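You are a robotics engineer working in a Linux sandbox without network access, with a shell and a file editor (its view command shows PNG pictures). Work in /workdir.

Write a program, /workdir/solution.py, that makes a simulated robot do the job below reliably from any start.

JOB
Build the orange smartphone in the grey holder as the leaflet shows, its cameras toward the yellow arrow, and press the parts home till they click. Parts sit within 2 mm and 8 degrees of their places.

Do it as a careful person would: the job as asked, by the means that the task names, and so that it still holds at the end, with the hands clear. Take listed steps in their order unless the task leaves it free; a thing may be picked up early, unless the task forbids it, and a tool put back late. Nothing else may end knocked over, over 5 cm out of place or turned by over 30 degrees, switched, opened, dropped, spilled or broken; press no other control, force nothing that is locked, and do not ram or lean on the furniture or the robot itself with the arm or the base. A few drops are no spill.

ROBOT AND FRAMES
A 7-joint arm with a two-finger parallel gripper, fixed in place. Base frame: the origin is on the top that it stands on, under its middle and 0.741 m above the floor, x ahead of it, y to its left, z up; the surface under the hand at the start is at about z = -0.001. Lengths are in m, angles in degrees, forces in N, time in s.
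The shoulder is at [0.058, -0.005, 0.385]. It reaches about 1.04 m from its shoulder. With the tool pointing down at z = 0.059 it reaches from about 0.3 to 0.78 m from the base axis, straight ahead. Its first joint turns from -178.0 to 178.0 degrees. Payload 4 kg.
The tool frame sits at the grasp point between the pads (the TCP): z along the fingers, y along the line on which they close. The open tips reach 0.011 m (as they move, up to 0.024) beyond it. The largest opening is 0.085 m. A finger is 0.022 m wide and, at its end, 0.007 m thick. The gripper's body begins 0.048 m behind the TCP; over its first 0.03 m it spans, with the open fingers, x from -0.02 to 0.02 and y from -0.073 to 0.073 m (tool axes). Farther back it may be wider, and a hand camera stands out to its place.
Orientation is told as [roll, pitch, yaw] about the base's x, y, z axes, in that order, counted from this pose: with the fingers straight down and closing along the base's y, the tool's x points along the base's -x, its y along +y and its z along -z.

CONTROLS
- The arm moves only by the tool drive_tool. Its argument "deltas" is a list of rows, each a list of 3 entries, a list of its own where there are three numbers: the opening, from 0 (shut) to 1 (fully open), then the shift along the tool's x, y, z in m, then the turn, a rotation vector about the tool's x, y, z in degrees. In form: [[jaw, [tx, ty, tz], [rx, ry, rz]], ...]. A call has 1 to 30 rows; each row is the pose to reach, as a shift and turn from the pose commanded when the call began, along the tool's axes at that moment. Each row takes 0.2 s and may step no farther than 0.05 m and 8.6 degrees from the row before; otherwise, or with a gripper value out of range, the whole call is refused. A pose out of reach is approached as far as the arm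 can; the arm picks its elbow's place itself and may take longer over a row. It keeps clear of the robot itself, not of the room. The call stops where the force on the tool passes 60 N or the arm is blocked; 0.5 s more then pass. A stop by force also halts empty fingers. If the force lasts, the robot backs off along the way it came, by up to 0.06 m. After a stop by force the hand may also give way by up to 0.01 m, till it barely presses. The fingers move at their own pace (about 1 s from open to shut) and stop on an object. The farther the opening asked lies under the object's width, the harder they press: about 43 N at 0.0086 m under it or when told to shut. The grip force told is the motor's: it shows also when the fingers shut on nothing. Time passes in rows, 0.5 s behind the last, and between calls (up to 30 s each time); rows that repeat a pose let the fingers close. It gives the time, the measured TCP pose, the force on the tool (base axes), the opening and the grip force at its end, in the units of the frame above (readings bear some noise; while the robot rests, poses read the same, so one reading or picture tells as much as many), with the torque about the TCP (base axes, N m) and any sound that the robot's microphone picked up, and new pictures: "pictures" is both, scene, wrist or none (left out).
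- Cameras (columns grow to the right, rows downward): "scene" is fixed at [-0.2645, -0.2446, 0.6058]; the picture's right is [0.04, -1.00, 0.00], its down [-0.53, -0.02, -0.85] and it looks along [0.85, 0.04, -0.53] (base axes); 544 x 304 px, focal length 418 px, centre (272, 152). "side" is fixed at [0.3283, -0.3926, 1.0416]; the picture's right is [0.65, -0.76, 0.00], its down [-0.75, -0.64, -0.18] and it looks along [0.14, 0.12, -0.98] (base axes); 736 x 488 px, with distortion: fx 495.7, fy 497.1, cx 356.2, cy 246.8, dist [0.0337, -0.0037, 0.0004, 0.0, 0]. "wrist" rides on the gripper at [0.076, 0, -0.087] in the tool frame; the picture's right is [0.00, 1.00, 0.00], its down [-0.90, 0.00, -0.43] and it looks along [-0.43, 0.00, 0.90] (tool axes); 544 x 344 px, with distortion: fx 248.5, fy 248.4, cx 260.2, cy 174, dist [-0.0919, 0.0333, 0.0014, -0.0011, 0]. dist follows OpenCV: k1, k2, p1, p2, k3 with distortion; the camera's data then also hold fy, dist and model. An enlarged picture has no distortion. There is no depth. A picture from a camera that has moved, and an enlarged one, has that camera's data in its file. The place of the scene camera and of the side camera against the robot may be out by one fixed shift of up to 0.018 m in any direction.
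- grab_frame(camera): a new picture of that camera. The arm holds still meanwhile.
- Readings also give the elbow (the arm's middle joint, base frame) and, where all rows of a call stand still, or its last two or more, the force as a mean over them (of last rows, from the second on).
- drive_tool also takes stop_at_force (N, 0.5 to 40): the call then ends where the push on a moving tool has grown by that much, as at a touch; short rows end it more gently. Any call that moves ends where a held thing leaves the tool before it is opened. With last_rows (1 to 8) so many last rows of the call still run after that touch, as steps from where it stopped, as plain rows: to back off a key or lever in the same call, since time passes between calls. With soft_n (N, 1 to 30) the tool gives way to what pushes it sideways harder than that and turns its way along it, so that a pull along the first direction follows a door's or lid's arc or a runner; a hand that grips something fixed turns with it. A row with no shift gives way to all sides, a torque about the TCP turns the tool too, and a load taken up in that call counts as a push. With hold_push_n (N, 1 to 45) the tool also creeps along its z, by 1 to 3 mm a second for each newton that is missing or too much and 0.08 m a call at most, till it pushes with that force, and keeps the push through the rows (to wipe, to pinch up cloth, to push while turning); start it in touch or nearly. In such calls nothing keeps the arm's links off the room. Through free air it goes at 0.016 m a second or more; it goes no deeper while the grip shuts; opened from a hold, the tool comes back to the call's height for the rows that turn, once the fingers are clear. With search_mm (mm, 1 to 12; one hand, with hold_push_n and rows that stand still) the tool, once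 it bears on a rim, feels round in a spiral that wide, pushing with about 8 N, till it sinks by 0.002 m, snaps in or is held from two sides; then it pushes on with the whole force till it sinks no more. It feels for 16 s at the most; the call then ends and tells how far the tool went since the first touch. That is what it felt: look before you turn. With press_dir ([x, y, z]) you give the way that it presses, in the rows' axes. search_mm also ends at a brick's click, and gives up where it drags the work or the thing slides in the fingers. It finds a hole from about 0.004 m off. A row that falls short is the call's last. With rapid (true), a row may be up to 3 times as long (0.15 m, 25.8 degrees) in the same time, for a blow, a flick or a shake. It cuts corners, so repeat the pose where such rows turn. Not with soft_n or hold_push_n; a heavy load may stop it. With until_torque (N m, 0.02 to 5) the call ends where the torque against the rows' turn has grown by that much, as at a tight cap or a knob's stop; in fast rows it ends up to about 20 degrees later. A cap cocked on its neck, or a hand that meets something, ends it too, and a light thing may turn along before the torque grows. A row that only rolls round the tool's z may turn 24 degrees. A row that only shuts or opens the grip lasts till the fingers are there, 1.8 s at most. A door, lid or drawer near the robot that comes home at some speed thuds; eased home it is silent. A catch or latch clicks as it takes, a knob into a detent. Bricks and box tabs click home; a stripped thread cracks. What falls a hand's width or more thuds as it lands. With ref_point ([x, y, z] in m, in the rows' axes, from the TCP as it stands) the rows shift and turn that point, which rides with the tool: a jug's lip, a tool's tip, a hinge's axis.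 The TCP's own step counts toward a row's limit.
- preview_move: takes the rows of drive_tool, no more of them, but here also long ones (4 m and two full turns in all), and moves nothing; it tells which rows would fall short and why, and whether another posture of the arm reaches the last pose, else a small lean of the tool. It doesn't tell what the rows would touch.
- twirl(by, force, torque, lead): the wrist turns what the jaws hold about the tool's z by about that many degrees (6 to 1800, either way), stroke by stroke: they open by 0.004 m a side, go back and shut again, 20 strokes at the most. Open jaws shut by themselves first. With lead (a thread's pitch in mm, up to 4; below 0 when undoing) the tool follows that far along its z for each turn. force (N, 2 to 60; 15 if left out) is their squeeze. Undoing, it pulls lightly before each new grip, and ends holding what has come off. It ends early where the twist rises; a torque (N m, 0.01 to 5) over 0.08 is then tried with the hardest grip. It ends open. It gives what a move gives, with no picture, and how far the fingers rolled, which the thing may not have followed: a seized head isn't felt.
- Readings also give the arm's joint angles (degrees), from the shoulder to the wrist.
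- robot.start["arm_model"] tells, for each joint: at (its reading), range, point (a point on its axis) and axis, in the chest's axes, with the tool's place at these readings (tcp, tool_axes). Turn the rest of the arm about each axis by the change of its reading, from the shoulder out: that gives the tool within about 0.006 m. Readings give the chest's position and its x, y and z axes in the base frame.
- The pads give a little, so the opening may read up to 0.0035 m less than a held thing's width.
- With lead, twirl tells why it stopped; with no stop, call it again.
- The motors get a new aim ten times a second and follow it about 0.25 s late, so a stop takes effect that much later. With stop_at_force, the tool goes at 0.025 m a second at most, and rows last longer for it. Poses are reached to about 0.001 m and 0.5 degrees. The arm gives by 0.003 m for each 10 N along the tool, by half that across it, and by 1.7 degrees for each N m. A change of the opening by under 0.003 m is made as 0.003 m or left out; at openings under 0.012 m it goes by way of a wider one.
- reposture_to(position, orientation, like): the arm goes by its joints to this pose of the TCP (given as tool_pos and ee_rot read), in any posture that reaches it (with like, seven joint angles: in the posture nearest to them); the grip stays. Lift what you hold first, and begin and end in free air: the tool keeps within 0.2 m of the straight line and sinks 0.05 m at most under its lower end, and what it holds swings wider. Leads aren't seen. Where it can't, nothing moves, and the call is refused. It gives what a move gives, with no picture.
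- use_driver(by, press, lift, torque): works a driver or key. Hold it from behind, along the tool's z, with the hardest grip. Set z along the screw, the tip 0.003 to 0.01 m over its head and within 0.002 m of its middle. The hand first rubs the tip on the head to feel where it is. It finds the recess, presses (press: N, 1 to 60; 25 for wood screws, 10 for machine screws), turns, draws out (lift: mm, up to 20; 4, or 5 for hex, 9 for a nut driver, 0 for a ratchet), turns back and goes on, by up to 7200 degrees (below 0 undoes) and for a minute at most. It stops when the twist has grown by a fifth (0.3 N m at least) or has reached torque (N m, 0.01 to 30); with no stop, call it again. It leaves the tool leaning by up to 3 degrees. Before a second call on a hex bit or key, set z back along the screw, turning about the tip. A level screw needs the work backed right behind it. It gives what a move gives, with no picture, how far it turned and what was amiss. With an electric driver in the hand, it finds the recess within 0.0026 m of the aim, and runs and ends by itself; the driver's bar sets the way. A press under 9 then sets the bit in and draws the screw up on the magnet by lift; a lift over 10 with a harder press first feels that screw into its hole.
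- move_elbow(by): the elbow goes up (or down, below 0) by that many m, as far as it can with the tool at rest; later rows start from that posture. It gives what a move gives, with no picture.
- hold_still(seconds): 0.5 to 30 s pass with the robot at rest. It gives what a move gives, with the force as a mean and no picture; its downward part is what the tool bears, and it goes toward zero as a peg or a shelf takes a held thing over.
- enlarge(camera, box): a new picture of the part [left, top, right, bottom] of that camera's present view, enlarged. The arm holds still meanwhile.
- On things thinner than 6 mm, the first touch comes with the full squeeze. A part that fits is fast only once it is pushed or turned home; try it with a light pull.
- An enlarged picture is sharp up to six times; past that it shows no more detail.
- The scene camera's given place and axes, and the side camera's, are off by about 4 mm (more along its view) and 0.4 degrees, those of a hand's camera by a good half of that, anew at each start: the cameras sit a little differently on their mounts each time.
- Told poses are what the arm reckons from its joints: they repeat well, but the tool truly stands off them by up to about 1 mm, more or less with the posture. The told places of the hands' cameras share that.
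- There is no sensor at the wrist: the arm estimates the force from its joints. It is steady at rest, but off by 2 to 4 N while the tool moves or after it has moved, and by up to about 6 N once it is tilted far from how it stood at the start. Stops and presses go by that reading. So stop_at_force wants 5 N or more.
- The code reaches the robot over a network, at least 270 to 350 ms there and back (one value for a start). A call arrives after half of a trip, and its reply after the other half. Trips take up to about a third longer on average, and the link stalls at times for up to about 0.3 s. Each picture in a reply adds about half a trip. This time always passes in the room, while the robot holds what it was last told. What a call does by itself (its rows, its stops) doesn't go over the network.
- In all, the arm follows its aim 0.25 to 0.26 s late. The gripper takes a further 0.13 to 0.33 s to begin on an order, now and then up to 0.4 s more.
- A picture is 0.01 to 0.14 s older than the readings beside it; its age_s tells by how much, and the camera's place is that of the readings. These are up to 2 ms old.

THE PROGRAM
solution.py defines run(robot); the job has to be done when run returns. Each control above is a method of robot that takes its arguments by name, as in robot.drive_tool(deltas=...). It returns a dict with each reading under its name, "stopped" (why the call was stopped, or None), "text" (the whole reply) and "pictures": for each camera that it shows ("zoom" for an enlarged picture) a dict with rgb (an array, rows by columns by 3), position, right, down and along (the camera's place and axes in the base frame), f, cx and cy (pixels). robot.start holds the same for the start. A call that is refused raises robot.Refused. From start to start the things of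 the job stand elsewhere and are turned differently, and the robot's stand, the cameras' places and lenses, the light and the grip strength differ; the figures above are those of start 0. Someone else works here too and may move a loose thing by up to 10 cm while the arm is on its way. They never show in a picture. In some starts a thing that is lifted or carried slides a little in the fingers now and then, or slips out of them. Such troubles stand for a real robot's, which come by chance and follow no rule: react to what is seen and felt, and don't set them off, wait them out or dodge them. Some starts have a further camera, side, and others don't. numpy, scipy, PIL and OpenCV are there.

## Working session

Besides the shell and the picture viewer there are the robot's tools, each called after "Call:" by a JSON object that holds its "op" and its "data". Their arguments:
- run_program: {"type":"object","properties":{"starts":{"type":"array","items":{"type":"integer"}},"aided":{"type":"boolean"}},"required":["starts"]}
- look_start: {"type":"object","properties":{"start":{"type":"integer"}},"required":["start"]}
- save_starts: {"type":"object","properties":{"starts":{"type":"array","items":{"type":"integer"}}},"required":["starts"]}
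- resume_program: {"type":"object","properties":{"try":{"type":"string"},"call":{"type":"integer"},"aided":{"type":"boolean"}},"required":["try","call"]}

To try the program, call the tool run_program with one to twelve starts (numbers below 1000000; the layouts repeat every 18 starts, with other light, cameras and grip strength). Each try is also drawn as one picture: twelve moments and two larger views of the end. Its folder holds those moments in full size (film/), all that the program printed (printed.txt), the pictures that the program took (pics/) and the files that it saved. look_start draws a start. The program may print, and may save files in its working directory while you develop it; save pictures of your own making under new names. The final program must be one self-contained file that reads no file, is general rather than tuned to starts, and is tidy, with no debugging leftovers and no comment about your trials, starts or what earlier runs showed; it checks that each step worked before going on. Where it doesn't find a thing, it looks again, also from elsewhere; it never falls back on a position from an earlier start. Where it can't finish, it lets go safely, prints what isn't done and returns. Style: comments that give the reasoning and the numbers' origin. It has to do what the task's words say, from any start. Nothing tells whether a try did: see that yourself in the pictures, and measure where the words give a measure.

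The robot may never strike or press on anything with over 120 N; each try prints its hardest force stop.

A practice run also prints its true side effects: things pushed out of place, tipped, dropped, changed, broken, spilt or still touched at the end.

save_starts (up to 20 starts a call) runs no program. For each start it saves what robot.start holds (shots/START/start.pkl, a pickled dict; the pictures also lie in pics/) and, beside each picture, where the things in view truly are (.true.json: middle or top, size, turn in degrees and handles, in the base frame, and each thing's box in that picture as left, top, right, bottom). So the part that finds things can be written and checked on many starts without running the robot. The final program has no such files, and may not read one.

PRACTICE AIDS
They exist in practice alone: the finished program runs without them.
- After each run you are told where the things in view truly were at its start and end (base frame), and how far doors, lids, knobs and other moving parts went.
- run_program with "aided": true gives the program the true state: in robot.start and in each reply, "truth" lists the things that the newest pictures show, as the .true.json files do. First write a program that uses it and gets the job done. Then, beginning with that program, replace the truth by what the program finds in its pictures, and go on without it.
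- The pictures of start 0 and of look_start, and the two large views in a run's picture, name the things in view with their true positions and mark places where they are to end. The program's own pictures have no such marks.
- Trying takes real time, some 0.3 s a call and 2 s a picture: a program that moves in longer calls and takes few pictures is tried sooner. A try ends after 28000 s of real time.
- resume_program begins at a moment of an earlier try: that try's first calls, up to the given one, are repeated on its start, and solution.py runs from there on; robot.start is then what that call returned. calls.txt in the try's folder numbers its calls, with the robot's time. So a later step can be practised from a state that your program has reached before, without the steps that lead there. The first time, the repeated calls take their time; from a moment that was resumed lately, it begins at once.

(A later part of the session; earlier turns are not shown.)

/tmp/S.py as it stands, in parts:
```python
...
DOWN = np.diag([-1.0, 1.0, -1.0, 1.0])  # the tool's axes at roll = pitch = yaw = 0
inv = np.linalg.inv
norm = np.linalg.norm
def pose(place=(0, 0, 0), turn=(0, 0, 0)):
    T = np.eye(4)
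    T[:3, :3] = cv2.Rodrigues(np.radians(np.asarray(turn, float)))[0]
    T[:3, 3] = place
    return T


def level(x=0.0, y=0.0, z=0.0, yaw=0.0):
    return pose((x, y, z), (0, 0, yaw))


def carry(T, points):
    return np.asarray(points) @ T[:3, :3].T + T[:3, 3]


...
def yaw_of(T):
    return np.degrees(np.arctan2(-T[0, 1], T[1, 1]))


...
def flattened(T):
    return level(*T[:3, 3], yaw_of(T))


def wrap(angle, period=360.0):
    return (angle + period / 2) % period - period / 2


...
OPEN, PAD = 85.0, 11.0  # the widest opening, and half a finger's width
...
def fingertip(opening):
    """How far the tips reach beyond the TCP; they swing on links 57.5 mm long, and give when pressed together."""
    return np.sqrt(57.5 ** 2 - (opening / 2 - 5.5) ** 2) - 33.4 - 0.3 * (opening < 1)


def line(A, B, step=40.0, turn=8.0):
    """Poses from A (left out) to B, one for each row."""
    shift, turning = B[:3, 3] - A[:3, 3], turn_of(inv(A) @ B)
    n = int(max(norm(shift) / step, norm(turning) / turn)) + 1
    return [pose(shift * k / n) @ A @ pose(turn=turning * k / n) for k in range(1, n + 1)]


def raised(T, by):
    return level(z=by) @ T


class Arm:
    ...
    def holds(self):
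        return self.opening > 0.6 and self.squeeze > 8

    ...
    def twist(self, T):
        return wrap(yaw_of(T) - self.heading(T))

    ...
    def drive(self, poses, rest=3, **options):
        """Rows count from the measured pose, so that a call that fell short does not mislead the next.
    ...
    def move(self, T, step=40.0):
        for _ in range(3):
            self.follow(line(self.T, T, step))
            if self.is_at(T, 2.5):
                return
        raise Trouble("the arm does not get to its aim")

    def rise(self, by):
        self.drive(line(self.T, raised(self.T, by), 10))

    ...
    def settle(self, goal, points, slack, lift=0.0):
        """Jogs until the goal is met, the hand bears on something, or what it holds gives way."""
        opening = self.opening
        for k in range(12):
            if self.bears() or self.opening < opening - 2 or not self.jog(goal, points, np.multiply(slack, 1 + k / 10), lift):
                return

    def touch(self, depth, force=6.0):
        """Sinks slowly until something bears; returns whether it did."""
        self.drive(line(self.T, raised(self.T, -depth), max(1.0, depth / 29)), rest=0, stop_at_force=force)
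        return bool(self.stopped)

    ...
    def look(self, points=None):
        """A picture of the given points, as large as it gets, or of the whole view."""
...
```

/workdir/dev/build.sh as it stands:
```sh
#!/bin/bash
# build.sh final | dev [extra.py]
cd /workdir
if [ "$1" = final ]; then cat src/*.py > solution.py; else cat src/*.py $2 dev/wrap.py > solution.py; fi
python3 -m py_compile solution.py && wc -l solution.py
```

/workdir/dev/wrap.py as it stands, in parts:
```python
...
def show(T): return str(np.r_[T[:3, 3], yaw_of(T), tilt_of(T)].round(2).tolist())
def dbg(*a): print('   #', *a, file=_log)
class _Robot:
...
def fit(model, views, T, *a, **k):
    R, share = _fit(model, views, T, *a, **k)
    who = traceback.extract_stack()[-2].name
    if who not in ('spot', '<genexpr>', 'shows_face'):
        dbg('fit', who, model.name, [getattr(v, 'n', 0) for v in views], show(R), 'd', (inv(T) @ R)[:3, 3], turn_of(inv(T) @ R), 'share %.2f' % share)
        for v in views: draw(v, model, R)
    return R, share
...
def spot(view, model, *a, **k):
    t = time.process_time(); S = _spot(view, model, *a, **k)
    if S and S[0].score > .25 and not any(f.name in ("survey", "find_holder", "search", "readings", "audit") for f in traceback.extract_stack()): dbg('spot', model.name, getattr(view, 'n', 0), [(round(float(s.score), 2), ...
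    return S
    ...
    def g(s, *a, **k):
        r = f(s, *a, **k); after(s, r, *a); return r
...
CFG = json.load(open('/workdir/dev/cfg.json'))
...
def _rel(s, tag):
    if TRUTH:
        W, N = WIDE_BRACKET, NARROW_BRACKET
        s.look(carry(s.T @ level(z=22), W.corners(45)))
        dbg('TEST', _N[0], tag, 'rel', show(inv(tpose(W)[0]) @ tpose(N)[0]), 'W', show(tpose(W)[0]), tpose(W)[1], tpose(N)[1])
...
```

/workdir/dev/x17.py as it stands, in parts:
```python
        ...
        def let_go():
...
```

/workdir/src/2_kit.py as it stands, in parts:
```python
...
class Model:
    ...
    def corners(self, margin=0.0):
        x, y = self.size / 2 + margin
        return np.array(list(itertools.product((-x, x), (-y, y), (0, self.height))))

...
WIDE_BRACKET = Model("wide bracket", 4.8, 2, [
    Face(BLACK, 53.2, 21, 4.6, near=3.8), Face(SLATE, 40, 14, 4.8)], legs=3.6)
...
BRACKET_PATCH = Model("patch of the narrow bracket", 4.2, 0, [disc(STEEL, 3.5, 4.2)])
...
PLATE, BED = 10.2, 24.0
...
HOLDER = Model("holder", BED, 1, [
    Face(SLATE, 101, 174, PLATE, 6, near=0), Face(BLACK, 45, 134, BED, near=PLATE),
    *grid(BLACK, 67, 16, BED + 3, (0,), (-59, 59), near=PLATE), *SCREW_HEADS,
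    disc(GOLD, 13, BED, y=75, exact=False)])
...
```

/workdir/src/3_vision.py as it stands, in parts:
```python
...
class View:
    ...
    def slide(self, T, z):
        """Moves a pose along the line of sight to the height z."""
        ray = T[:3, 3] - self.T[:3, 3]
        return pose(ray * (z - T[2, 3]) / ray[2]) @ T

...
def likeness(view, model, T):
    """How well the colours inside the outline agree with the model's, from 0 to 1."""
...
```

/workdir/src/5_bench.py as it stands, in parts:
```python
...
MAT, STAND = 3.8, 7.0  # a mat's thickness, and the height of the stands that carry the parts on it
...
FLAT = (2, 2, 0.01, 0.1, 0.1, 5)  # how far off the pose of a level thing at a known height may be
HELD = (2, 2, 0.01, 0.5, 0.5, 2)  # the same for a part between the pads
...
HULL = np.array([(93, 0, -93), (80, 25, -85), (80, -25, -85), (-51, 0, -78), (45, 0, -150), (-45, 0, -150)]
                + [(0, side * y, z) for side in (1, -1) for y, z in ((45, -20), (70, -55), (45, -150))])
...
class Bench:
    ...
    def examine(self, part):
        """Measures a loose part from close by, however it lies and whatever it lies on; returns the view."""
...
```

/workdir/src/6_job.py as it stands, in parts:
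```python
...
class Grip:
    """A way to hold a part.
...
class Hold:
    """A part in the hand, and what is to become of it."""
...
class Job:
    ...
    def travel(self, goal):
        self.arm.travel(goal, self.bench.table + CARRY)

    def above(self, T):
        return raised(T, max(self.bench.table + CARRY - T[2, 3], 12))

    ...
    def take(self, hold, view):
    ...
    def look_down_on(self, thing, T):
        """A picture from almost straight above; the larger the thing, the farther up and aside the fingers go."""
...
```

Call:
{"op": "run_program", "data": {"starts": [10,28,46], "aided": true}}

```text
start 10: the program ran to its end; ended at 151 s after 90 calls; force stops 0; side effects: none; picture: runs/075_start10/film.png
truly, at the start (base frame, m): small phone frame middle [0.422, 0.079, 0.011], turned -144.0 degrees; phone earpiece middle [0.552, -0.049, 0.011], turned -144.0 degrees; headphone jack middle [0.625, 0.004, 0.011], turned -144.0 degrees; sim reader middle [0.514, 0.078, 0.011], turned -144.0 degrees; memory card reader middle [0.551, 0.105, 0.011], turned -144.0 degrees; vibration motor middle [0.482, 0.123, 0.011], turned -144.0 degrees; phone loudspeaker middle [0.256, -0.144, 0.011], turned -138.0 degrees; rear camera middle [0.515, -0.076, 0.012], turned -144.0 degrees; front camera middle [0.59, -0.022, 0.011], turned -144.0 degrees; small main board middle [0.494, -0.017, 0.01], turned -144.0 degrees; large shield middle [0.551, 0.025, 0.011], turned -144.0 degrees; small shield middle [0.591, 0.054, 0.011], turned -144.0 degrees; charging port board middle [0.483, 0.186, 0.011], turned -144.0 degrees; small phone battery middle [0.201, -0.093, 0.011], turned -138.0 degrees; wide board bracket middle [0.334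, -0.276, 0.009], turned -129.0 degrees; narrow antenna bracket middle [0.34, -0.27, 0.008], turned -138.0 degrees
truly, at the end (base frame, m): small phone frame middle [0.422, 0.079, 0.011], turned -144.0 degrees; phone earpiece middle [0.552, -0.049, 0.011], turned -144.0 degrees; headphone jack middle [0.625, 0.004, 0.011], turned -144.0 degrees; sim reader middle [0.514, 0.078, 0.011], turned -144.0 degrees; memory card reader middle [0.551, 0.105, 0.011], turned -144.0 degrees; vibration motor middle [0.482, 0.123, 0.011], turned -144.0 degrees; phone loudspeaker middle [0.256, -0.144, 0.011], turned -138.0 degrees; rear camera middle [0.515, -0.076, 0.012], turned -144.0 degrees; front camera middle [0.59, -0.022, 0.011], turned -144.0 degrees; small main board middle [0.494, -0.017, 0.01], turned -144.0 degrees; large shield middle [0.551, 0.025, 0.011], turned -144.0 degrees; small shield middle [0.591, 0.054, 0.011], turned -144.0 degrees; charging port board middle [0.483, 0.186, 0.011], turned -144.0 degrees; small phone battery middle [0.201, -0.093, 0.011], turned -138.0 degrees; wide board bracket middle [0.372, -0.073, 0.025], turned -53.0 degrees; narrow antenna bracket middle [0.364, -0.06, 0.024], turned -65.0 degrees
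calls 90 real 104 cpu 10

start 28: the program ran to its end; ended at 125 s after 74 calls; force stops 0; side effects: ph top bracket is still touched; picture: runs/075_start28/film.png
truly, at the start (base frame, m): small phone frame middle [0.422, 0.079, 0.009], turned -144.0 degrees; phone earpiece middle [0.552, -0.049, 0.009], turned -144.0 degrees; headphone jack middle [0.625, 0.004, 0.009], turned -144.0 degrees; sim reader middle [0.514, 0.078, 0.009], turned -144.0 degrees; memory card reader middle [0.551, 0.105, 0.009], turned -144.0 degrees; vibration motor middle [0.482, 0.123, 0.009], turned -144.0 degrees; phone loudspeaker middle [0.256, -0.144, 0.009], turned -138.0 degrees; rear camera middle [0.515, -0.076, 0.01], turned -144.0 degrees; front camera middle [0.59, -0.022, 0.009], turned -144.0 degrees; small main board middle [0.494, -0.017, 0.008], turned -144.0 degrees; large shield middle [0.551, 0.025, 0.008], turned -144.0 degrees; small shield middle [0.591, 0.054, 0.008], turned -144.0 degrees; charging port board middle [0.483, 0.186, 0.009], turned -144.0 degrees; small phone battery middle [0.201, -0.093, 0.009], turned -138.0 degrees; wide board bracket middle [0.334, -0.276, 0.007], turned -129.0 degrees; narrow antenna bracket middle [0.34, -0.27, 0.006], turned -138.0 degrees
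truly, at the end (base frame, m): small phone frame middle [0.422, 0.079, 0.009], turned -144.0 degrees; phone earpiece middle [0.552, -0.049, 0.009], turned -144.0 degrees; headphone jack middle [0.625, 0.004, 0.009], turned -144.0 degrees; sim reader middle [0.514, 0.078, 0.009], turned -144.0 degrees; memory card reader middle [0.551, 0.105, 0.009], turned -144.0 degrees; vibration motor middle [0.482, 0.123, 0.009], turned -144.0 degrees; phone loudspeaker middle [0.256, -0.144, 0.009], turned -138.0 degrees; rear camera middle [0.515, -0.076, 0.01], turned -144.0 degrees; front camera middle [0.59, -0.022, 0.009], turned -144.0 degrees; small main board middle [0.494, -0.017, 0.008], turned -144.0 degrees; large shield middle [0.551, 0.025, 0.008], turned -144.0 degrees; small shield middle [0.591, 0.054, 0.008], turned -144.0 degrees; charging port board middle [0.483, 0.186, 0.009], turned -144.0 degrees; small phone battery middle [0.201, -0.093, 0.009], turned -138.0 degrees; wide board bracket middle [0.373, -0.08, 0.039], turned -46.0 degrees; narrow antenna bracket middle [0.366, -0.071, 0.032], turned -58.0 degrees
calls 74 real 83 cpu 9

start 46: the program ran to its end; ended at 152 s after 83 calls; force stops 0; side effects: none; picture: runs/075_start46/film.png
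truly, at the start (base frame, m): small phone frame middle [0.422, 0.079, 0.006], turned -144.0 degrees; phone earpiece middle [0.552, -0.049, 0.005], turned -144.0 degrees; headphone jack middle [0.625, 0.004, 0.006], turned -144.0 degrees; sim reader middle [0.514, 0.078, 0.005], turned -144.0 degrees; memory card reader middle [0.551, 0.105, 0.005], turned -144.0 degrees; vibration motor middle [0.482, 0.123, 0.005], turned -144.0 degrees; phone loudspeaker middle [0.256, -0.144, 0.006], turned -138.0 degrees; rear camera middle [0.515, -0.076, 0.006], turned -144.0 degrees; front camera middle [0.59, -0.022, 0.006], turned -144.0 degrees; small main board middle [0.494, -0.017, 0.005], turned -144.0 degrees; large shield middle [0.551, 0.025, 0.005], turned -144.0 degrees; small shield middle [0.591, 0.054, 0.005], turned -144.0 degrees; charging port board middle [0.483, 0.186, 0.006], turned -144.0 degrees; small phone battery middle [0.201, -0.093, 0.006], turned -138.0 degrees; wide board bracket middle [0.334, -0.276, 0.004], turned -129.0 degrees; narrow antenna bracket middle [0.34, -0.27, 0.003], turned -138.0 degrees
truly, at the end (base frame, m): small phone frame middle [0.422, 0.079, 0.006], turned -144.0 degrees; phone earpiece middle [0.552, -0.049, 0.005], turned -144.0 degrees; headphone jack middle [0.625, 0.004, 0.006], turned -144.0 degrees; sim reader middle [0.514, 0.078, 0.005], turned -144.0 degrees; memory card reader middle [0.551, 0.105, 0.005], turned -144.0 degrees; vibration motor middle [0.482, 0.123, 0.005], turned -144.0 degrees; phone loudspeaker middle [0.256, -0.144, 0.006], turned -138.0 degrees; rear camera middle [0.515, -0.076, 0.006], turned -144.0 degrees; front camera middle [0.59, -0.022, 0.006], turned -144.0 degrees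; small main board middle [0.494, -0.017, 0.005], turned -144.0 degrees; large shield middle [0.551, 0.025, 0.005], turned -144.0 degrees; small shield middle [0.591, 0.054, 0.005], turned -144.0 degrees; charging port board middle [0.483, 0.186, 0.006], turned -144.0 degrees; small phone battery middle [0.201, -0.093, 0.006], turned -138.0 degrees; wide board bracket middle [0.385, -0.085, 0.02], turned 112.0 degrees; narrow antenna bracket middle [0.39, -0.101, 0.019], turned 102.0 degrees
calls 83 real 104 cpu 9
```

```bash
cd /workdir; grep -h TEST runs/075*/log.txt | cut -c1-220; cat dev/w.sh
```

```text
   # TEST pick True -86.40553599135457 True [(np.True_, -31), (np.False_, -82), (np.True_, 149), (np.True_, 162), (np.True_, -57), (np.True_, -105), (np.True_, -6), (np.False_, -28), (np.False_, 173), (np.False_, 176), (
   # TEST 61 lifted 20.7 rel [-7.03, 0.74, 0.0, -10.0, 0.0] W [334.0, -275.0, 45.0, -129.0, 0.0] 3 1
   # TEST 65 down F [-1.1 -0.5  3.2] rel [-7.89, 1.66, -2.0, -10.0, 0.0] W [378.0, -84.0, 24.0, -71.0, 0.0] 1 1
   # TEST 67 a 16 F [-1.5  0.7  0.4]  rel [-8.22, 0.71, -1.0, -10.0, 0.0] W [377.0, -83.0, 23.0, -71.0, 0.0] 8 3
   # TEST 69 a 32 F [ 0.2 -1.1 -1.9]  rel [-7.89, 1.66, -2.0, -10.0, 0.0] W [377.0, -81.0, 24.0, -71.0, 0.0] 18 14
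   # TEST 71 a 48 F [ 0.1  0.3 -1.3]  rel [-8.22, 0.71, -4.0, -11.0, 0.0] W [376.0, -78.0, 26.0, -71.0, 0.0] 27 22
   # TEST 79 down F [-1.7  1.1 10.4] rel [-12.3, 1.29, 0.0, -10.0, 0.0] W [375.0, -81.0, 22.0, -70.0, 0.0] 4 1
   # TEST 81 a 16 F [-2.9  4.2  5.4]  rel [-13.83, 1.69, 0.0, -11.0, 0.0] W [372.0, -77.0, 22.0, -62.0, 0.0] 4 1
   # TEST 83 a 32 F [-3.2  3.9  7.1]  rel [-14.17, 2.05, 0.0, -11.0, 0.0] W [372.0, -75.0, 22.0, -57.0, 0.0] 4 1
   # TEST 85 a 48 F [-7.5  8.3 19.4]  rel [-14.63, 1.98, 0.0, -12.0, 0.0] W [371.0, -73.0, 22.0, -54.0, 0.0] 5 1
   # TEST 87 up rel [-15.2, 1.43, 0.0, -12.0, 0.0] W [372.0, -73.0, 22.0, -53.0, 0.0] 2 0
   # TEST pick True -63.025482540613 False [(np.True_, -21), (np.True_, -106), (np.False_, 126), (np.False_, 164), (np.True_, -39), (np.True_, -118), (np.True_, -4), (np.False_, -98), (np.False_, 168), (np.False_, 176), 
   # TEST 61 lifted 20.7 rel [-9.21, 0.42, 0.0, -10.0, 0.0] W [333.0, -276.0, 40.0, -128.0, 0.0] 4 1
   # TEST 65 down F [-3.5  2.1  5.6] rel [-12.75, 1.19, -2.0, -12.0, 0.0] W [377.0, -84.0, 22.0, -46.0, 0.0] 2 3
   # TEST 67 a 15 F [-1.2  1.4 -0.6]  rel [-12.75, 1.19, -1.0, -12.0, 0.0] W [376.0, -84.0, 21.0, -46.0, 0.0] 8 4
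   # TEST 69 a 31 F [-1.3  3.8  3. ]  rel [-12.06, 1.91, -3.0, -12.0, 0.0] W [375.0, -82.0, 23.0, -46.0, 0.0] 17 12
   # TEST 71 a 47 F [0.4 2.2 2.2]  rel [-12.03, 0.5, -4.0, -12.0, 0.0] W [373.0, -79.0, 26.0, -46.0, 0.0] 24 20
   # TEST 73 a 63 F [-0.3  3.5  4.1]  rel [-12.03, 0.5, -4.0, -12.0, 0.0] W [373.0, -80.0, 25.0, -46.0, 0.0] 25 20
   # TEST pick True 123.75690781498736 False [(np.True_, 161), (np.False_, 87), (np.False_, -70), (np.True_, -16), (np.True_, 145), (np.True_, 68), (np.False_, 176), (np.False_, 137), (np.False_, -18), (np.True_, -3), (n
   # TEST 62 lifted 20.9 rel [-9.07, 1.66, 1.0, -9.0, 0.0] W [334.0, -275.0, 38.0, -129.0, 0.0] 5 1
   # TEST 66 down F [0.9 2.5 1.8] rel [-14.21, 1.72, -1.0, -11.0, 0.0] W [378.0, -84.0, 18.0, 109.0, 0.0] 3 3
   # TEST 68 a 15 F [ 0.8 -0.6 -0.8]  rel [-15.16, 2.05, 0.0, -11.0, 0.0] W [378.0, -85.0, 17.0, 109.0, 0.0] 7 2
   # TEST 70 a 31 F [ 0.3 -0.3  0.3]  rel [-15.16, 2.05, -3.0, -11.0, 0.0] W [378.0, -86.0, 20.0, 109.0, 0.0] 18 14
   # TEST 72 a 47 F [-0.4  0.5  0.2]  rel [-14.18, 1.97, -5.0, -12.0, 0.0] W [380.0, -90.0, 22.0, 110.0, 0.0] 23 19
   # TEST 74 a 63 F [0.  0.2 0.3]  rel [-13.24, 1.63, -7.0, -12.0, 0.0] W [380.0, -94.0, 24.0, 110.0, 0.0] 28 24
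   # TEST 76 a 79 F [-1.8  0.4 11.4]  rel [-11.02, 1.88, -10.0, -13.0, 0.0] W [384.0, -100.0, 26.0, 110.0, 0.0] 40 35
   # TEST 78 a 95 F [-1.2 -0.4  2.5]  the held thing left th rel [-16.37, 2.0, 0.0, -10.0, 0.0] W [386.0, -85.0, 17.0, 111.0, 0.0] 5 1
   # TEST 80 up rel [-16.71, 1.36, 0.0, -10.0, 0.0] W [385.0, -85.0, 17.0, 112.0, 0.0] 1 0
#!/bin/bash
# w.sh run cols scale start:n ...   (n = call; the last picture at or before it; suffix r = raw)
rm -f /tmp/m.png
python3 - "$@" <<'P'
import sys,os,pickle,cv2,numpy as np
sys.path.insert(0,'/workdir/dev'); from mont import mont
ims=[]
for a in sys.argv[4:]:
    *R,s,n=a.split(":"); r=f"/workdir/runs/{(R or sys.argv[1:])[0]}_start{s}"; k=int(n.strip('r'))
    while not os.path.exists(f'{r}/v/{k}.pkl'): k-=1
    f=f'{r}/v/{k}.jpg'
    im=cv2.imread(f) if os.path.exists(f) and 'r' not in n else np.ascontiguousarray(pickle.load(open(f'{r}/v/{k}.pkl','rb'))['rgb'][...,::-1])
    im[:24,:130]=0; cv2.putText(im,f'{s}:{k}',(4,20),0,.8,(255,255,255),2); ims.append(im)
mont(ims,int(sys.argv[2]),'/tmp/m.png',float(sys.argv[3]))
P
```

```bash
cd /workdir; cat > dev/pair6.txt <<'E'
wide = WIDE_BRACKET; bite, across, force = CFG['v'][os.getcwd().split('start')[-1]]
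job.look_down_on(wide, job.at[wide])
view, (long, broad) = bench.examine(wide), wide.size / 2
steel, end, side = max((likeness(view, BRACKET_PATCH, job.at[wide] @ level(end * (long + 4), side * 7)), end, side) for end in (1, -1) for side in (1, -1))
grips = [Grip(2 * long, level(yaw=90 * way), -way * side * (broad + PAD - bite), 0, 0.3) for way in (1, -1)]
# wide's +x*(-end) points along the holder's +y
H = job.at[HOLDER] @ level(yaw=-90 * end)
rim = H @ level(-end * (69 + long), -side * (32 + across), BED + 3.9)
grip = min(grips, key=lambda g: max(abs(arm.twist(T @ g.T)) for T in (job.at[wide], rim)))
arm.jaw = OPEN
job.travel(job.above(job.at[wide] @ grip.T))
job.take(Hold(wide, grip, 0), bench.examine(wide)); _rel(arm, 'lifted')
job.travel(raised(rim @ grip.T, 6)); _rel(arm, 'over')
for k in range(14):
    arm.drive([raised(arm.T, -2)] , rest=5)
    h = (arm.T @ job.hold.T)[2, 3] - rim[2, 3]
    if h < 1: _rel(arm, 'h %.1f F %s' % (h, arm.force))
    if arm.force[2] > force: break
arm.rise(35); _rel(arm, 'up')
def arc(a): return H @ level(-end * (-67 + long - 42 * np.cos(np.radians(a))), 0, BED - 9 + 42 * np.sin(np.radians(a))) @ grip.T
job.travel(arc(25) @ pose(carry(inv(grip.T), (end * 8, 0, 0)) - carry(inv(grip.T), (0, 0, 0)))); _rel(arm, 'behind')
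for a in range(35, 120, 10):
    arm.drive(line(arm.T, arc(a), 2), stop_at_force=20); _rel(arm, 'a %d F %s %s' % (a, arm.force, (arm.stopped or '')[17:40]))
    if arm.stopped: break
job.let_go()
E
cat > dev/cfg.json <<'E'
{"tries":6,"real":630,"calls":1600,"only":["frame","wide"],"groups":{"46":["code","pair6.txt"],"28":["code","pair6.txt"],"10":["code","pair6.txt"]},"v":{"10":[6.5,2,20],"28":[6.5,4,14]}}
E
dev/build.sh dev dev/x17.py
```

```text
2088 solution.py
```

Call:
{"op": "run_program", "data": {"starts": [10,28], "aided": true}}

```text
start 10: the program ran to its end; ended at 167 s after 106 calls; force stops 0; side effects: none; picture: runs/076_start10/film.png
truly, at the start (base frame, m): small phone frame middle [0.422, 0.079, 0.011], turned -144.0 degrees; phone earpiece middle [0.552, -0.049, 0.011], turned -144.0 degrees; headphone jack middle [0.625, 0.004, 0.011], turned -144.0 degrees; sim reader middle [0.514, 0.078, 0.011], turned -144.0 degrees; memory card reader middle [0.551, 0.105, 0.011], turned -144.0 degrees; vibration motor middle [0.482, 0.123, 0.011], turned -144.0 degrees; phone loudspeaker middle [0.256, -0.144, 0.011], turned -138.0 degrees; rear camera middle [0.515, -0.076, 0.012], turned -144.0 degrees; front camera middle [0.59, -0.022, 0.011], turned -144.0 degrees; small main board middle [0.494, -0.017, 0.01], turned -144.0 degrees; large shield middle [0.551, 0.025, 0.011], turned -144.0 degrees; small shield middle [0.591, 0.054, 0.011], turned -144.0 degrees; charging port board middle [0.483, 0.186, 0.011], turned -144.0 degrees; small phone battery middle [0.201, -0.093, 0.011], turned -138.0 degrees; wide board bracket middle [0.334, -0.276, 0.009], turned -129.0 degrees; narrow antenna bracket middle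 [0.34, -0.27, 0.008], turned -138.0 degrees
truly, at the end (base frame, m): small phone frame middle [0.422, 0.079, 0.011], turned -144.0 degrees; phone earpiece middle [0.552, -0.049, 0.011], turned -144.0 degrees; headphone jack middle [0.625, 0.004, 0.011], turned -144.0 degrees; sim reader middle [0.514, 0.078, 0.011], turned -144.0 degrees; memory card reader middle [0.551, 0.105, 0.011], turned -144.0 degrees; vibration motor middle [0.482, 0.123, 0.011], turned -144.0 degrees; phone loudspeaker middle [0.256, -0.144, 0.011], turned -138.0 degrees; rear camera middle [0.515, -0.076, 0.012], turned -144.0 degrees; front camera middle [0.59, -0.022, 0.011], turned -144.0 degrees; small main board middle [0.494, -0.017, 0.01], turned -144.0 degrees; large shield middle [0.551, 0.025, 0.011], turned -144.0 degrees; small shield middle [0.591, 0.054, 0.011], turned -144.0 degrees; charging port board middle [0.483, 0.186, 0.011], turned -144.0 degrees; small phone battery middle [0.201, -0.093, 0.011], turned -138.0 degrees; wide board bracket middle [0.36, -0.07, 0.025], turned -49.0 degrees; narrow antenna bracket middle [0.352, -0.058, 0.024], turned -60.0 degrees
calls 106 real 129 cpu 8

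start 28: the program ran to its end; ended at 179 s after 115 calls; force stops 0; side effects: none; picture: runs/076_start28/film.png
truly, at the start (base frame, m): small phone frame middle [0.422, 0.079, 0.009], turned -144.0 degrees; phone earpiece middle [0.552, -0.049, 0.009], turned -144.0 degrees; headphone jack middle [0.625, 0.004, 0.009], turned -144.0 degrees; sim reader middle [0.514, 0.078, 0.009], turned -144.0 degrees; memory card reader middle [0.551, 0.105, 0.009], turned -144.0 degrees; vibration motor middle [0.482, 0.123, 0.009], turned -144.0 degrees; phone loudspeaker middle [0.256, -0.144, 0.009], turned -138.0 degrees; rear camera middle [0.515, -0.076, 0.01], turned -144.0 degrees; front camera middle [0.59, -0.022, 0.009], turned -144.0 degrees; small main board middle [0.494, -0.017, 0.008], turned -144.0 degrees; large shield middle [0.551, 0.025, 0.008], turned -144.0 degrees; small shield middle [0.591, 0.054, 0.008], turned -144.0 degrees; charging port board middle [0.483, 0.186, 0.009], turned -144.0 degrees; small phone battery middle [0.201, -0.093, 0.009], turned -138.0 degrees; wide board bracket middle [0.334, -0.276, 0.007], turned -129.0 degrees; narrow antenna bracket middle [0.34, -0.27, 0.006], turned -138.0 degrees
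truly, at the end (base frame, m): small phone frame middle [0.422, 0.079, 0.009], turned -144.0 degrees; phone earpiece middle [0.552, -0.049, 0.009], turned -144.0 degrees; headphone jack middle [0.625, 0.004, 0.009], turned -144.0 degrees; sim reader middle [0.514, 0.078, 0.009], turned -144.0 degrees; memory card reader middle [0.551, 0.105, 0.009], turned -144.0 degrees; vibration motor middle [0.482, 0.123, 0.009], turned -144.0 degrees; phone loudspeaker middle [0.256, -0.144, 0.009], turned -138.0 degrees; rear camera middle [0.515, -0.076, 0.01], turned -144.0 degrees; front camera middle [0.59, -0.022, 0.009], turned -144.0 degrees; small main board middle [0.494, -0.017, 0.008], turned -144.0 degrees; large shield middle [0.551, 0.025, 0.008], turned -144.0 degrees; small shield middle [0.591, 0.054, 0.008], turned -144.0 degrees; charging port board middle [0.483, 0.186, 0.009], turned -144.0 degrees; small phone battery middle [0.201, -0.093, 0.009], turned -138.0 degrees; wide board bracket middle [0.36, -0.068, 0.023], turned -47.0 degrees; narrow antenna bracket middle [0.353, -0.057, 0.022], turned -59.0 degrees
calls 115 real 137 cpu 10
```

```bash
cd /workdir; grep -h TEST runs/076*/log.txt | cut -c1-180
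```

```text
   # TEST 51 lifted rel [-9.04, 1.82, 0.0, -9.0, 0.0] W [333.0, -276.0, 48.0, -128.0, 0.0] 4 0
   # TEST 54 over rel [-10.62, 0.52, -3.0, -10.0, 0.0] W [418.0, -178.0, 32.0, -46.0, 0.0] 1 4
   # TEST 58 h 0.8 F [-0.1  0.9 -1.6] rel [-11.34, 1.22, 0.0, -10.0, 0.0] W [418.0, -178.0, 26.0, -46.0, 0.0] 1 1
   # TEST 60 h -1.0 F [ 1.2  0.  -1.9] rel [-11.34, 1.22, -3.0, -10.0, 0.0] W [418.0, -178.0, 25.0, -46.0, 0.0] 2 4
   # TEST 62 h -2.8 F [-2.4  0.1 -0.8] rel [-12.03, 0.5, 0.0, -9.0, 0.0] W [418.0, -178.0, 23.0, -46.0, 0.0] 3 3
   # TEST 64 h -4.3 F [-2.2  0.9  1. ] rel [-12.75, 1.19, -1.0, -9.0, 0.0] W [418.0, -178.0, 22.0, -46.0, 0.0] 5 6
   # TEST 66 h -5.3 F [-1.8  0.5  4.6] rel [-12.75, 1.19, -3.0, -9.0, 0.0] W [418.0, -178.0, 21.0, -46.0, 0.0] 5 9
   # TEST 68 h -7.3 F [-1.5 -0.1  1.8] rel [-12.02, 2.12, -3.0, -10.0, 0.0] W [418.0, -178.0, 19.0, -45.0, 0.0] 7 11
   # TEST 70 h -9.2 F [-1.2  1.4  3.2] rel [-12.02, 2.12, -2.0, -9.0, 0.0] W [418.0, -178.0, 17.0, -45.0, 0.0] 9 13
   # TEST 72 h -10.5 F [-2.7  0.6  6.1] rel [-12.02, 2.12, -2.0, -9.0, 0.0] W [418.0, -178.0, 15.0, -45.0, 0.0] 10 14
   # TEST 74 h -12.1 F [-1.6  0.4  6. ] rel [-11.31, 1.41, -1.0, -10.0, 0.0] W [418.0, -178.0, 13.0, -45.0, 0.0] 12 16
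   # TEST 76 h -14.9 F [-2.5  0.5  4.9] rel [-11.31, 1.41, -1.0, -10.0, 0.0] W [418.0, -178.0, 11.0, -45.0, 0.0] 13 18
   # TEST 78 h -16.5 F [-1.2  0.1  5. ] rel [-11.31, 1.41, 0.0, -10.0, 0.0] W [418.0, -178.0, 9.0, -45.0, 0.0] 15 19
   # TEST 80 h -17.5 F [-2.8 -0.2  7.8] rel [-12.02, 2.12, 0.0, -10.0, 0.0] W [418.0, -178.0, 8.0, -45.0, 0.0] 16 20
   # TEST 82 up rel [-11.31, 1.41, 1.0, -10.0, 0.0] W [417.0, -177.0, 40.0, -45.0, 0.0] 15 18
   # TEST 85 behind rel [-12.02, 2.12, 1.0, -11.0, 0.0] W [316.0, -22.0, 31.0, -45.0, 0.0] 15 18
   # TEST 87 a 35 F [-2.4  2.2 -0.7]  rel [-12.73, 1.41, 1.0, -11.0, 0.0] W [325.0, -32.0, 38.0, -45.0, 0.0] 15 18
   # TEST 89 a 45 F [-2.   2.2 -3.1]  rel [-12.75, 1.19, 1.0, -10.0, 0.0] W [329.0, -35.0, 43.0, -46.0, 0.0] 15 18
   # TEST 91 a 55 F [-1.2  1.9 -0.7]  rel [-12.73, 1.41, 1.0, -11.0, 0.0] W [332.0, -39.0, 48.0, -45.0, 0.0] 16 18
   # TEST 93 a 65 F [-2.6  1.  -2.5]  rel [-12.73, 1.41, 1.0, -11.0, 0.0] W [337.0, -43.0, 52.0, -45.0, 0.0] 16 18
   # TEST 95 a 75 F [-3.9  1.9 -2.1]  rel [-12.02, 2.12, 2.0, -11.0, 0.0] W [341.0, -48.0, 54.0, -45.0, 0.0] 15 18
   # TEST 97 a 85 F [-2.1  0.  -1.4]  rel [-13.44, 2.12, 2.0, -11.0, 0.0] W [346.0, -54.0, 55.0, -45.0, 0.0] 15 18
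   # TEST 99 a 95 F [-2.7  4.6 -1.5]  rel [-12.73, 1.41, 2.0, -11.0, 0.0] W [352.0, -59.0, 55.0, -45.0, 0.0] 16 18
   # TEST 101 a 105 F [-1.3  1.  -0.5]  rel [-13.47, 1.89, 1.0, -10.0, 0.0] W [356.0, -64.0, 54.0, -46.0, 0.0] 15 19
   # TEST 103 a 115 F [-4.2  2.6 -1.4]  rel [-13.44, 2.12, 2.0, -11.0, 0.0] W [361.0, -69.0, 52.0, -45.0, 0.0] 15 18
   # TEST 61 lifted rel [-9.07, 1.66, -1.0, -9.0, 0.0] W [334.0, -276.0, 46.0, -129.0, 0.0] 3 1
   # TEST 64 over rel [-11.34, 1.22, -1.0, -11.0, 0.0] W [417.0, -180.0, 30.0, -46.0, 0.0] 1 3
   # TEST 69 h -1.0 F [-0.8  1.1  4.5] rel [-12.03, 0.5, -3.0, -11.0, 0.0] W [417.0, -179.0, 23.0, -46.0, 0.0] 1 4
   # TEST 71 h -3.2 F [-2.   0.1  3.9] rel [-12.03, 0.5, -3.0, -11.0, 0.0] W [417.0, -179.0, 21.0, -46.0, 0.0] 4 6
   # TEST 73 h -4.9 F [-2.3  1.4  3.2] rel [-12.03, 0.5, -1.0, -10.0, 0.0] W [417.0, -179.0, 19.0, -46.0, 0.0] 7 7
   # TEST 75 h -7.4 F [-1.3  2.8  2.7] rel [-12.03, 0.5, 0.0, -10.0, 0.0] W [417.0, -179.0, 17.0, -46.0, 0.0] 10 10
   # TEST 77 h -8.7 F [-1.   1.8  2.9] rel [-12.03, 0.5, 0.0, -10.0, 0.0] W [417.0, -179.0, 15.0, -46.0, 0.0] 12 12
   # TEST 79 h -9.3 F [-1.5  1.9  6.4] rel [-12.75, 1.19, -1.0, -9.0, 0.0] W [417.0, -180.0, 14.0, -46.0, 0.0] 13 15
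   # TEST 81 h -10.5 F [-0.8  2.3  7.9] rel [-12.75, 1.19, -2.0, -9.0, 0.0] W [417.0, -180.0, 13.0, -46.0, 0.0] 14 17
   # TEST 83 h -11.4 F [-2.3  1.3 10.2] rel [-12.73, 1.41, -2.0, -10.0, 0.0] W [417.0, -180.0, 12.0, -45.0, 0.0] 15 18
   # TEST 85 h -12.3 F [-3.   0.6 12.5] rel [-12.73, 1.41, -2.0, -10.0, 0.0] W [417.0, -181.0, 11.0, -45.0, 0.0] 16 19
   # TEST 87 h -14.1 F [-3.6  0.5 12.4] rel [-13.44, 2.12, -3.0, -9.0, 0.0] W [417.0, -181.0, 9.0, -45.0, 0.0] 18 23
   # TEST 89 h -16.5 F [-3.8 -0.8 12.5] rel [-12.73, 2.83, -2.0, -8.0, 0.0] W [416.0, -181.0, 6.0, -45.0, 0.0] 22 26
   # TEST 91 up rel [-12.73, 2.83, 0.0, -10.0, 0.0] W [416.0, -180.0, 37.0, -45.0, 0.0] 22 23
   # TEST 94 behind rel [-12.73, 1.41, 1.0, -10.0, 0.0] W [318.0, -22.0, 28.0, -45.0, 0.0] 22 23
   # TEST 96 a 35 F [-0.6  1.3  2.6]  rel [-12.73, 2.83, 1.0, -10.0, 0.0] W [325.0, -32.0, 35.0, -45.0, 0.0] 22 23
   # TEST 98 a 45 F [-0.4  2.7  2.7]  rel [-12.73, 2.83, 1.0, -10.0, 0.0] W [328.0, -36.0, 41.0, -45.0, 0.0] 22 23
   # TEST 100 a 55 F [-1.7  4.1  1.6]  rel [-12.73, 2.83, 0.0, -10.0, 0.0] W [333.0, -39.0, 45.0, -45.0, 0.0] 22 23
   # TEST 102 a 65 F [0.2 5.1 1.5]  rel [-12.02, 2.12, 1.0, -10.0, 0.0] W [336.0, -44.0, 49.0, -45.0, 0.0] 22 23
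   # TEST 104 a 75 F [-1.1  3.4  4. ]  rel [-12.73, 2.83, 0.0, -10.0, 0.0] W [342.0, -49.0, 52.0, -45.0, 0.0] 22 23
   # TEST 106 a 85 F [-1.1  1.3  0.7]  rel [-12.02, 2.12, 1.0, -10.0, 0.0] W [346.0, -53.0, 52.0, -45.0, 0.0] 22 23
   # TEST 108 a 95 F [-2.8  1.1  2.4]  rel [-12.02, 2.12, 1.0, -10.0, 0.0] W [351.0, -59.0, 53.0, -45.0, 0.0] 22 23
   # TEST 110 a 105 F [-1.1  3.1  2.8]  rel [-12.73, 2.83, 1.0, -10.0, 0.0] W [357.0, -65.0, 51.0, -45.0, 0.0] 21 22
   # TEST 112 a 115 F [-3.1  2.   3. ]  rel [-12.73, 1.41, 1.0, -10.0, 0.0] W [361.0, -69.0, 49.0, -45.0, 0.0] 22 23
```

```bash
cd /workdir; cat > dev/pair7.txt <<'E'
wide = WIDE_BRACKET; gap, slant, up = CFG['v'][os.getcwd().split('start')[-1]]
job.look_down_on(wide, job.at[wide])
view, (long, broad) = bench.examine(wide), wide.size / 2
steel, end, side = max((likeness(view, BRACKET_PATCH, job.at[wide] @ level(end * (long + 4), side * 7)), end, side) for end in (1, -1) for side in (1, -1))
corner = level(end * long, side * broad)
grip = corner @ level(yaw=end * side * 11) @ level(end * (PAD + gap), -side * 6.5, fingertip(14), 90 - 90 * end) @ DOWN
rims = [job.at[HOLDER] @ level(yaw=yaw) @ level(end * 32.9, side * 51, BED) for yaw in (0, 180)]
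rim = min(rims, key=lambda R: abs(arm.twist(R @ inv(corner) @ grip)))
def grab(z):
    arm.jaw = 26
    job.travel(raised(flattened(job.at[wide]) @ grip, 40)); v = bench.examine(wide)
    T = flattened(job.at[wide]); T = flattened(fit(wide, [v], v.slide(T, z + 0.6), FLAT)[0]); T[2, 3] = z + 0.2
    arm.move(raised(T @ grip, 2)); arm.settle(T @ grip, HULL[:2] * 0.1, (.3, .3, .3)); arm.grip(16); arm.grip(0); _rel(arm, 'grip %.1f %.0f F %s' % (arm.opening, arm.squeeze, arm.force))
    return inv(arm.T) @ raised(T, 0.4)
held = grab(bench.table + MAT + 3)
arm.rise(20)
P = job.at[HOLDER] @ level(0, 0, BED + 5, 90 * np.sign(wrap(yaw_of(rim) - yaw_of(job.at[HOLDER]) + 90)))
P = min((job.at[HOLDER] @ level(0, 0, BED + 5, y) for y in (90, -90)), key=lambda P: abs(arm.twist(P @ inv(held))))
job.travel(P @ inv(held)); arm.drive([arm.T] * 25); _rel(arm, 'there'); arm.touch(10); arm.grip(22); job.at[wide] = arm.T @ held; arm.rise(20)
held = grab(bench.table + BED); z0 = arm.T[2, 3]
arm.rise(10)
aim = rim @ level(0, -side * 2.5, 0, -end * side * slant) @ inv(corner)
job.travel(raised(aim, 8) @ inv(held))
for k in range(2):
    v = arm.look(carry(arm.T @ held, wide.corners(20)))
    s = spot(v, wide, arm.T @ held, 8, 10, HELD)[0]; held = inv(arm.T) @ flattened(s.T)
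    goal = aim @ inv(held); goal[2, 3] = z0 + up
    dbg('TEST', 'seen %.2f' % s.score, 'corner in hand', show(DOWN @ held @ corner))
    arm.move(goal); arm.settle(goal, HULL[:2] * 0.1, (.25, .25, .25))
_rel(arm, 'ready F %s' % arm.force)
start = arm.T
for k in range(1, 14):
    arm.drive(line(arm.T, pose(rim[:3, 1] * side * 2.2 * k) @ start, 1), rest=6) if 0 else arm.drive([pose(rim[:3, 1] * side * 2) @ arm.T], rest=8)
    _rel(arm, 'at %s F %s o %.1f' % (np.round(carry(inv(rim), arm.T[:3, 3]) - carry(inv(rim), start[:3, 3]), 1), np.round(arm.force @ rim[:3, :3]), arm.opening))
    if norm(arm.force) > 47: arm.drive([arm.T] * 27); _rel(arm, 'waited %s' % np.round(arm.force @ rim[:3, :3]))
    if norm(arm.force) > 47 or not arm.holds(): break
arm.rise(15); _rel(arm, 'up'); arm.grip(30)
E
cat > dev/cfg.json <<'E'
{"tries":6,"real":630,"calls":1600,"only":["frame","wide"],"groups":{"46":["code","pair7.txt"],"28":["code","pair7.txt"],"10":["code","pair7.txt"]},"v":{"10":[1.3,11,0.5],"28":[2.5,0,0.5]}}
E
dev/build.sh dev dev/x17.py
```

```text
2088 solution.py
```

Call:
{"op": "run_program", "data": {"starts": [10,28], "aided": true}}

```text
start 10: the program ran to its end; ended at 188 s after 113 calls; force stops 0; side effects: none; picture: runs/077_start10/film.png
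truly, at the start (base frame, m): small phone frame middle [0.422, 0.079, 0.011], turned -144.0 degrees; phone earpiece middle [0.552, -0.049, 0.011], turned -144.0 degrees; headphone jack middle [0.625, 0.004, 0.011], turned -144.0 degrees; sim reader middle [0.514, 0.078, 0.011], turned -144.0 degrees; memory card reader middle [0.551, 0.105, 0.011], turned -144.0 degrees; vibration motor middle [0.482, 0.123, 0.011], turned -144.0 degrees; phone loudspeaker middle [0.256, -0.144, 0.011], turned -138.0 degrees; rear camera middle [0.515, -0.076, 0.012], turned -144.0 degrees; front camera middle [0.59, -0.022, 0.011], turned -144.0 degrees; small main board middle [0.494, -0.017, 0.01], turned -144.0 degrees; large shield middle [0.551, 0.025, 0.011], turned -144.0 degrees; small shield middle [0.591, 0.054, 0.011], turned -144.0 degrees; charging port board middle [0.483, 0.186, 0.011], turned -144.0 degrees; small phone battery middle [0.201, -0.093, 0.011], turned -138.0 degrees; wide board bracket middle [0.334, -0.276, 0.009], turned -129.0 degrees; narrow antenna bracket middle [0.34, -0.27, 0.008], turned -138.0 degrees
truly, at the end (base frame, m): small phone frame middle [0.422, 0.079, 0.011], turned -144.0 degrees; phone earpiece middle [0.552, -0.049, 0.011], turned -144.0 degrees; headphone jack middle [0.625, 0.004, 0.011], turned -144.0 degrees; sim reader middle [0.514, 0.078, 0.011], turned -144.0 degrees; memory card reader middle [0.551, 0.105, 0.011], turned -144.0 degrees; vibration motor middle [0.482, 0.123, 0.011], turned -144.0 degrees; phone loudspeaker middle [0.256, -0.144, 0.011], turned -138.0 degrees; rear camera middle [0.515, -0.076, 0.012], turned -144.0 degrees; front camera middle [0.59, -0.022, 0.011], turned -144.0 degrees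; small main board middle [0.494, -0.017, 0.01], turned -144.0 degrees; large shield middle [0.551, 0.025, 0.011], turned -144.0 degrees; small shield middle [0.591, 0.054, 0.011], turned -144.0 degrees; charging port board middle [0.483, 0.186, 0.011], turned -144.0 degrees; small phone battery middle [0.201, -0.093, 0.011], turned -138.0 degrees; wide board bracket middle [0.302, -0.017, 0.0], turned 41.0 degrees; narrow antenna bracket middle [0.292, -0.028, 0.001], turned 50.0 degrees
calls 113 real 141 cpu 9

start 28: the program ran to its end; ended at 146 s after 81 calls; force stops 0; side effects: none; picture: runs/077_start28/film.png
truly, at the start (base frame, m): small phone frame middle [0.422, 0.079, 0.009], turned -144.0 degrees; phone earpiece middle [0.552, -0.049, 0.009], turned -144.0 degrees; headphone jack middle [0.625, 0.004, 0.009], turned -144.0 degrees; sim reader middle [0.514, 0.078, 0.009], turned -144.0 degrees; memory card reader middle [0.551, 0.105, 0.009], turned -144.0 degrees; vibration motor middle [0.482, 0.123, 0.009], turned -144.0 degrees; phone loudspeaker middle [0.256, -0.144, 0.009], turned -138.0 degrees; rear camera middle [0.515, -0.076, 0.01], turned -144.0 degrees; front camera middle [0.59, -0.022, 0.009], turned -144.0 degrees; small main board middle [0.494, -0.017, 0.008], turned -144.0 degrees; large shield middle [0.551, 0.025, 0.008], turned -144.0 degrees; small shield middle [0.591, 0.054, 0.008], turned -144.0 degrees; charging port board middle [0.483, 0.186, 0.009], turned -144.0 degrees; small phone battery middle [0.201, -0.093, 0.009], turned -138.0 degrees; wide board bracket middle [0.334, -0.276, 0.007], turned -129.0 degrees; narrow antenna bracket middle [0.34, -0.27, 0.006], turned -138.0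 degrees
truly, at the end (base frame, m): small phone frame middle [0.422, 0.079, 0.009], turned -144.0 degrees; phone earpiece middle [0.552, -0.049, 0.009], turned -144.0 degrees; headphone jack middle [0.625, 0.004, 0.009], turned -144.0 degrees; sim reader middle [0.514, 0.078, 0.009], turned -144.0 degrees; memory card reader middle [0.551, 0.105, 0.009], turned -144.0 degrees; vibration motor middle [0.482, 0.123, 0.009], turned -144.0 degrees; phone loudspeaker middle [0.256, -0.144, 0.009], turned -138.0 degrees; rear camera middle [0.515, -0.076, 0.01], turned -144.0 degrees; front camera middle [0.59, -0.022, 0.009], turned -144.0 degrees; small main board middle [0.494, -0.017, 0.008], turned -144.0 degrees; large shield middle [0.551, 0.025, 0.008], turned -144.0 degrees; small shield middle [0.591, 0.054, 0.008], turned -144.0 degrees; charging port board middle [0.483, 0.186, 0.009], turned -144.0 degrees; small phone battery middle [0.201, -0.093, 0.009], turned -138.0 degrees; wide board bracket middle [0.367, -0.076, 0.023], turned -96.0 degrees; narrow antenna bracket middle [0.371, -0.062, 0.022], turned -105.0 degrees
calls 81 real 96 cpu 9
```

```bash
cd /workdir; grep -h TEST runs/077*/log.txt | cut -c1-180
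```

```text
   # TEST 54 grip 14.0 50 F [-1.1  1.6 -0.5] rel [-8.42, 1.03, 0.0, -9.0, 0.0] W [334.0, -276.0, 6.0, -128.0, 0.0] 4 0
   # TEST 59 there rel [-12.12, 1.49, -2.0, -9.0, 0.0] W [379.0, -90.0, 26.0, -48.0, 0.0] 2 3
   # TEST 71 grip 14.0 50 F [-1.3  1.4 -1. ] rel [-12.93, 1.71, 0.0, -9.0, 0.0] W [378.0, -91.0, 22.0, -50.0, 0.0] 3 1
   # TEST seen 0.91 corner in hand [-13.19, -6.46, -23.47, -170.78, 0.57]
   # TEST seen 0.80 corner in hand [-13.51, -6.52, -23.47, -170.82, 0.57]
   # TEST 83 ready F [-2.3 -1.1 -1.1] rel [-13.38, 1.4, 0.0, -9.0, 0.0] W [344.0, -57.0, 23.0, 54.0, 0.0] 5 1
   # TEST 85 at [-0.2  1.6  0. ] F [-1.  2. -3.] o 14.0 rel [-14.78, 1.62, 0.0, -9.0, 0.0] W [343.0, -55.0, 23.0, 54.0, 0.0] 5 1
   # TEST 87 at [0.3 3.4 0.2] F [-1. -1. -3.] o 14.0 rel [-14.78, 1.62, 0.0, -9.0, 0.0] W [342.0, -54.0, 23.0, 54.0, 0.0] 5 2
   # TEST 89 at [0.3 3.7 0.6] F [-1. -3. -3.] o 14.0 rel [-14.78, 1.62, 0.0, -9.0, 0.0] W [342.0, -54.0, 23.0, 54.0, 0.0] 3 2
   # TEST 91 at [0.4 3.9 0.4] F [-1. -5. -3.] o 14.0 rel [-14.78, 1.62, 0.0, -9.0, 0.0] W [342.0, -54.0, 23.0, 54.0, 0.0] 3 2
   # TEST 93 at [0.4 3.9 0.6] F [-1. -7. -3.] o 14.0 rel [-14.78, 1.62, -1.0, -9.0, 0.0] W [342.0, -54.0, 24.0, 54.0, 0.0] 3 2
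   # TEST 95 at [ 1.6 12.4  0.8] F [4. 1. 1.] o 14.0 rel [-14.78, 1.62, 0.0, -9.0, 0.0] W [337.0, -46.0, 24.0, 54.0, 0.0] 3 2
   # TEST 97 at [ 1.7 13.8  0.6] F [3. 1. 2.] o 14.0 rel [-14.78, 1.62, -1.0, -9.0, 0.0] W [336.0, -45.0, 24.0, 54.0, 0.0] 3 2
   # TEST 99 at [ 1.4 15.7  0.9] F [ 2. -1.  1.] o 14.0 rel [-14.78, 1.62, 0.0, -9.0, 0.0] W [335.0, -44.0, 24.0, 54.0, 0.0] 3 2
   # TEST 101 at [ 1.3 16.3  1.3] F [ 1. -3.  1.] o 14.0 rel [-14.78, 1.62, 0.0, -9.0, 0.0] W [334.0, -44.0, 24.0, 54.0, 0.0] 3 2
   # TEST 103 at [ 0.3 20.   2.6] F [-2. -0.  5.] o 14.0 rel [-14.78, 1.62, -1.0, -9.0, 0.0] W [331.0, -42.0, 26.0, 54.0, 0.0] 3 2
   # TEST 105 at [ 0.6 22.   2.5] F [-2. -0.  3.] o 14.0 rel [-14.78, 1.62, 0.0, -9.0, 0.0] W [330.0, -40.0, 25.0, 54.0, 0.0] 3 2
   # TEST 107 at [ 0.5 23.8  2.4] F [-1. -1.  4.] o 14.0 rel [-14.78, 1.62, -1.0, -9.0, 0.0] W [328.0, -39.0, 26.0, 54.0, 0.0] 3 2
   # TEST 109 at [ 0.6 26.   2.4] F [-2. -2.  4.] o 14.0 rel [-13.97, 2.21, -1.0, -9.0, 0.0] W [327.0, -38.0, 26.0, 54.0, 0.0] 3 2
   # TEST 111 up rel [-13.97, 2.21, 0.0, -9.0, 0.0] W [326.0, -38.0, 38.0, 54.0, 0.0] 3 2
   # TEST 65 grip 13.9 43 F [-1.2  2.1  0. ] rel [-8.4, 1.18, 0.0, -10.0, 0.0] W [334.0, -276.0, 4.0, -127.0, 0.0] 2 0
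   # TEST 70 there rel [-12.02, 2.12, 0.0, -10.0, 0.0] W [381.0, -89.0, 26.0, -45.0, 0.0] 4 0
```

```bash
cd /workdir; tail -8 runs/077_start28/log.txt | cut -c1-200; dev/w.sh 077 2 0.8 10:71r 10:83r 10:93r 10:95r
```

```text
  File "solution.py", line 694, in drive
    self.command("drive_tool", bool(options), deltas=rows, **options)
    ~~~~~~~~~~~~^^^^^^^^^^^^^^^^^^^^^^^^^^^^^^^^^^^^^^^^^^^^^^^^^^^^^
  File "solution.py", line 648, in command
    raise Trouble(f"the arm {self.stopped}")
<run_path>.Trouble: the arm stopped in row 1: the held thing left the tool; the commanded pose is now the measured one

>>> calls 81 real 96 cpu 9
```

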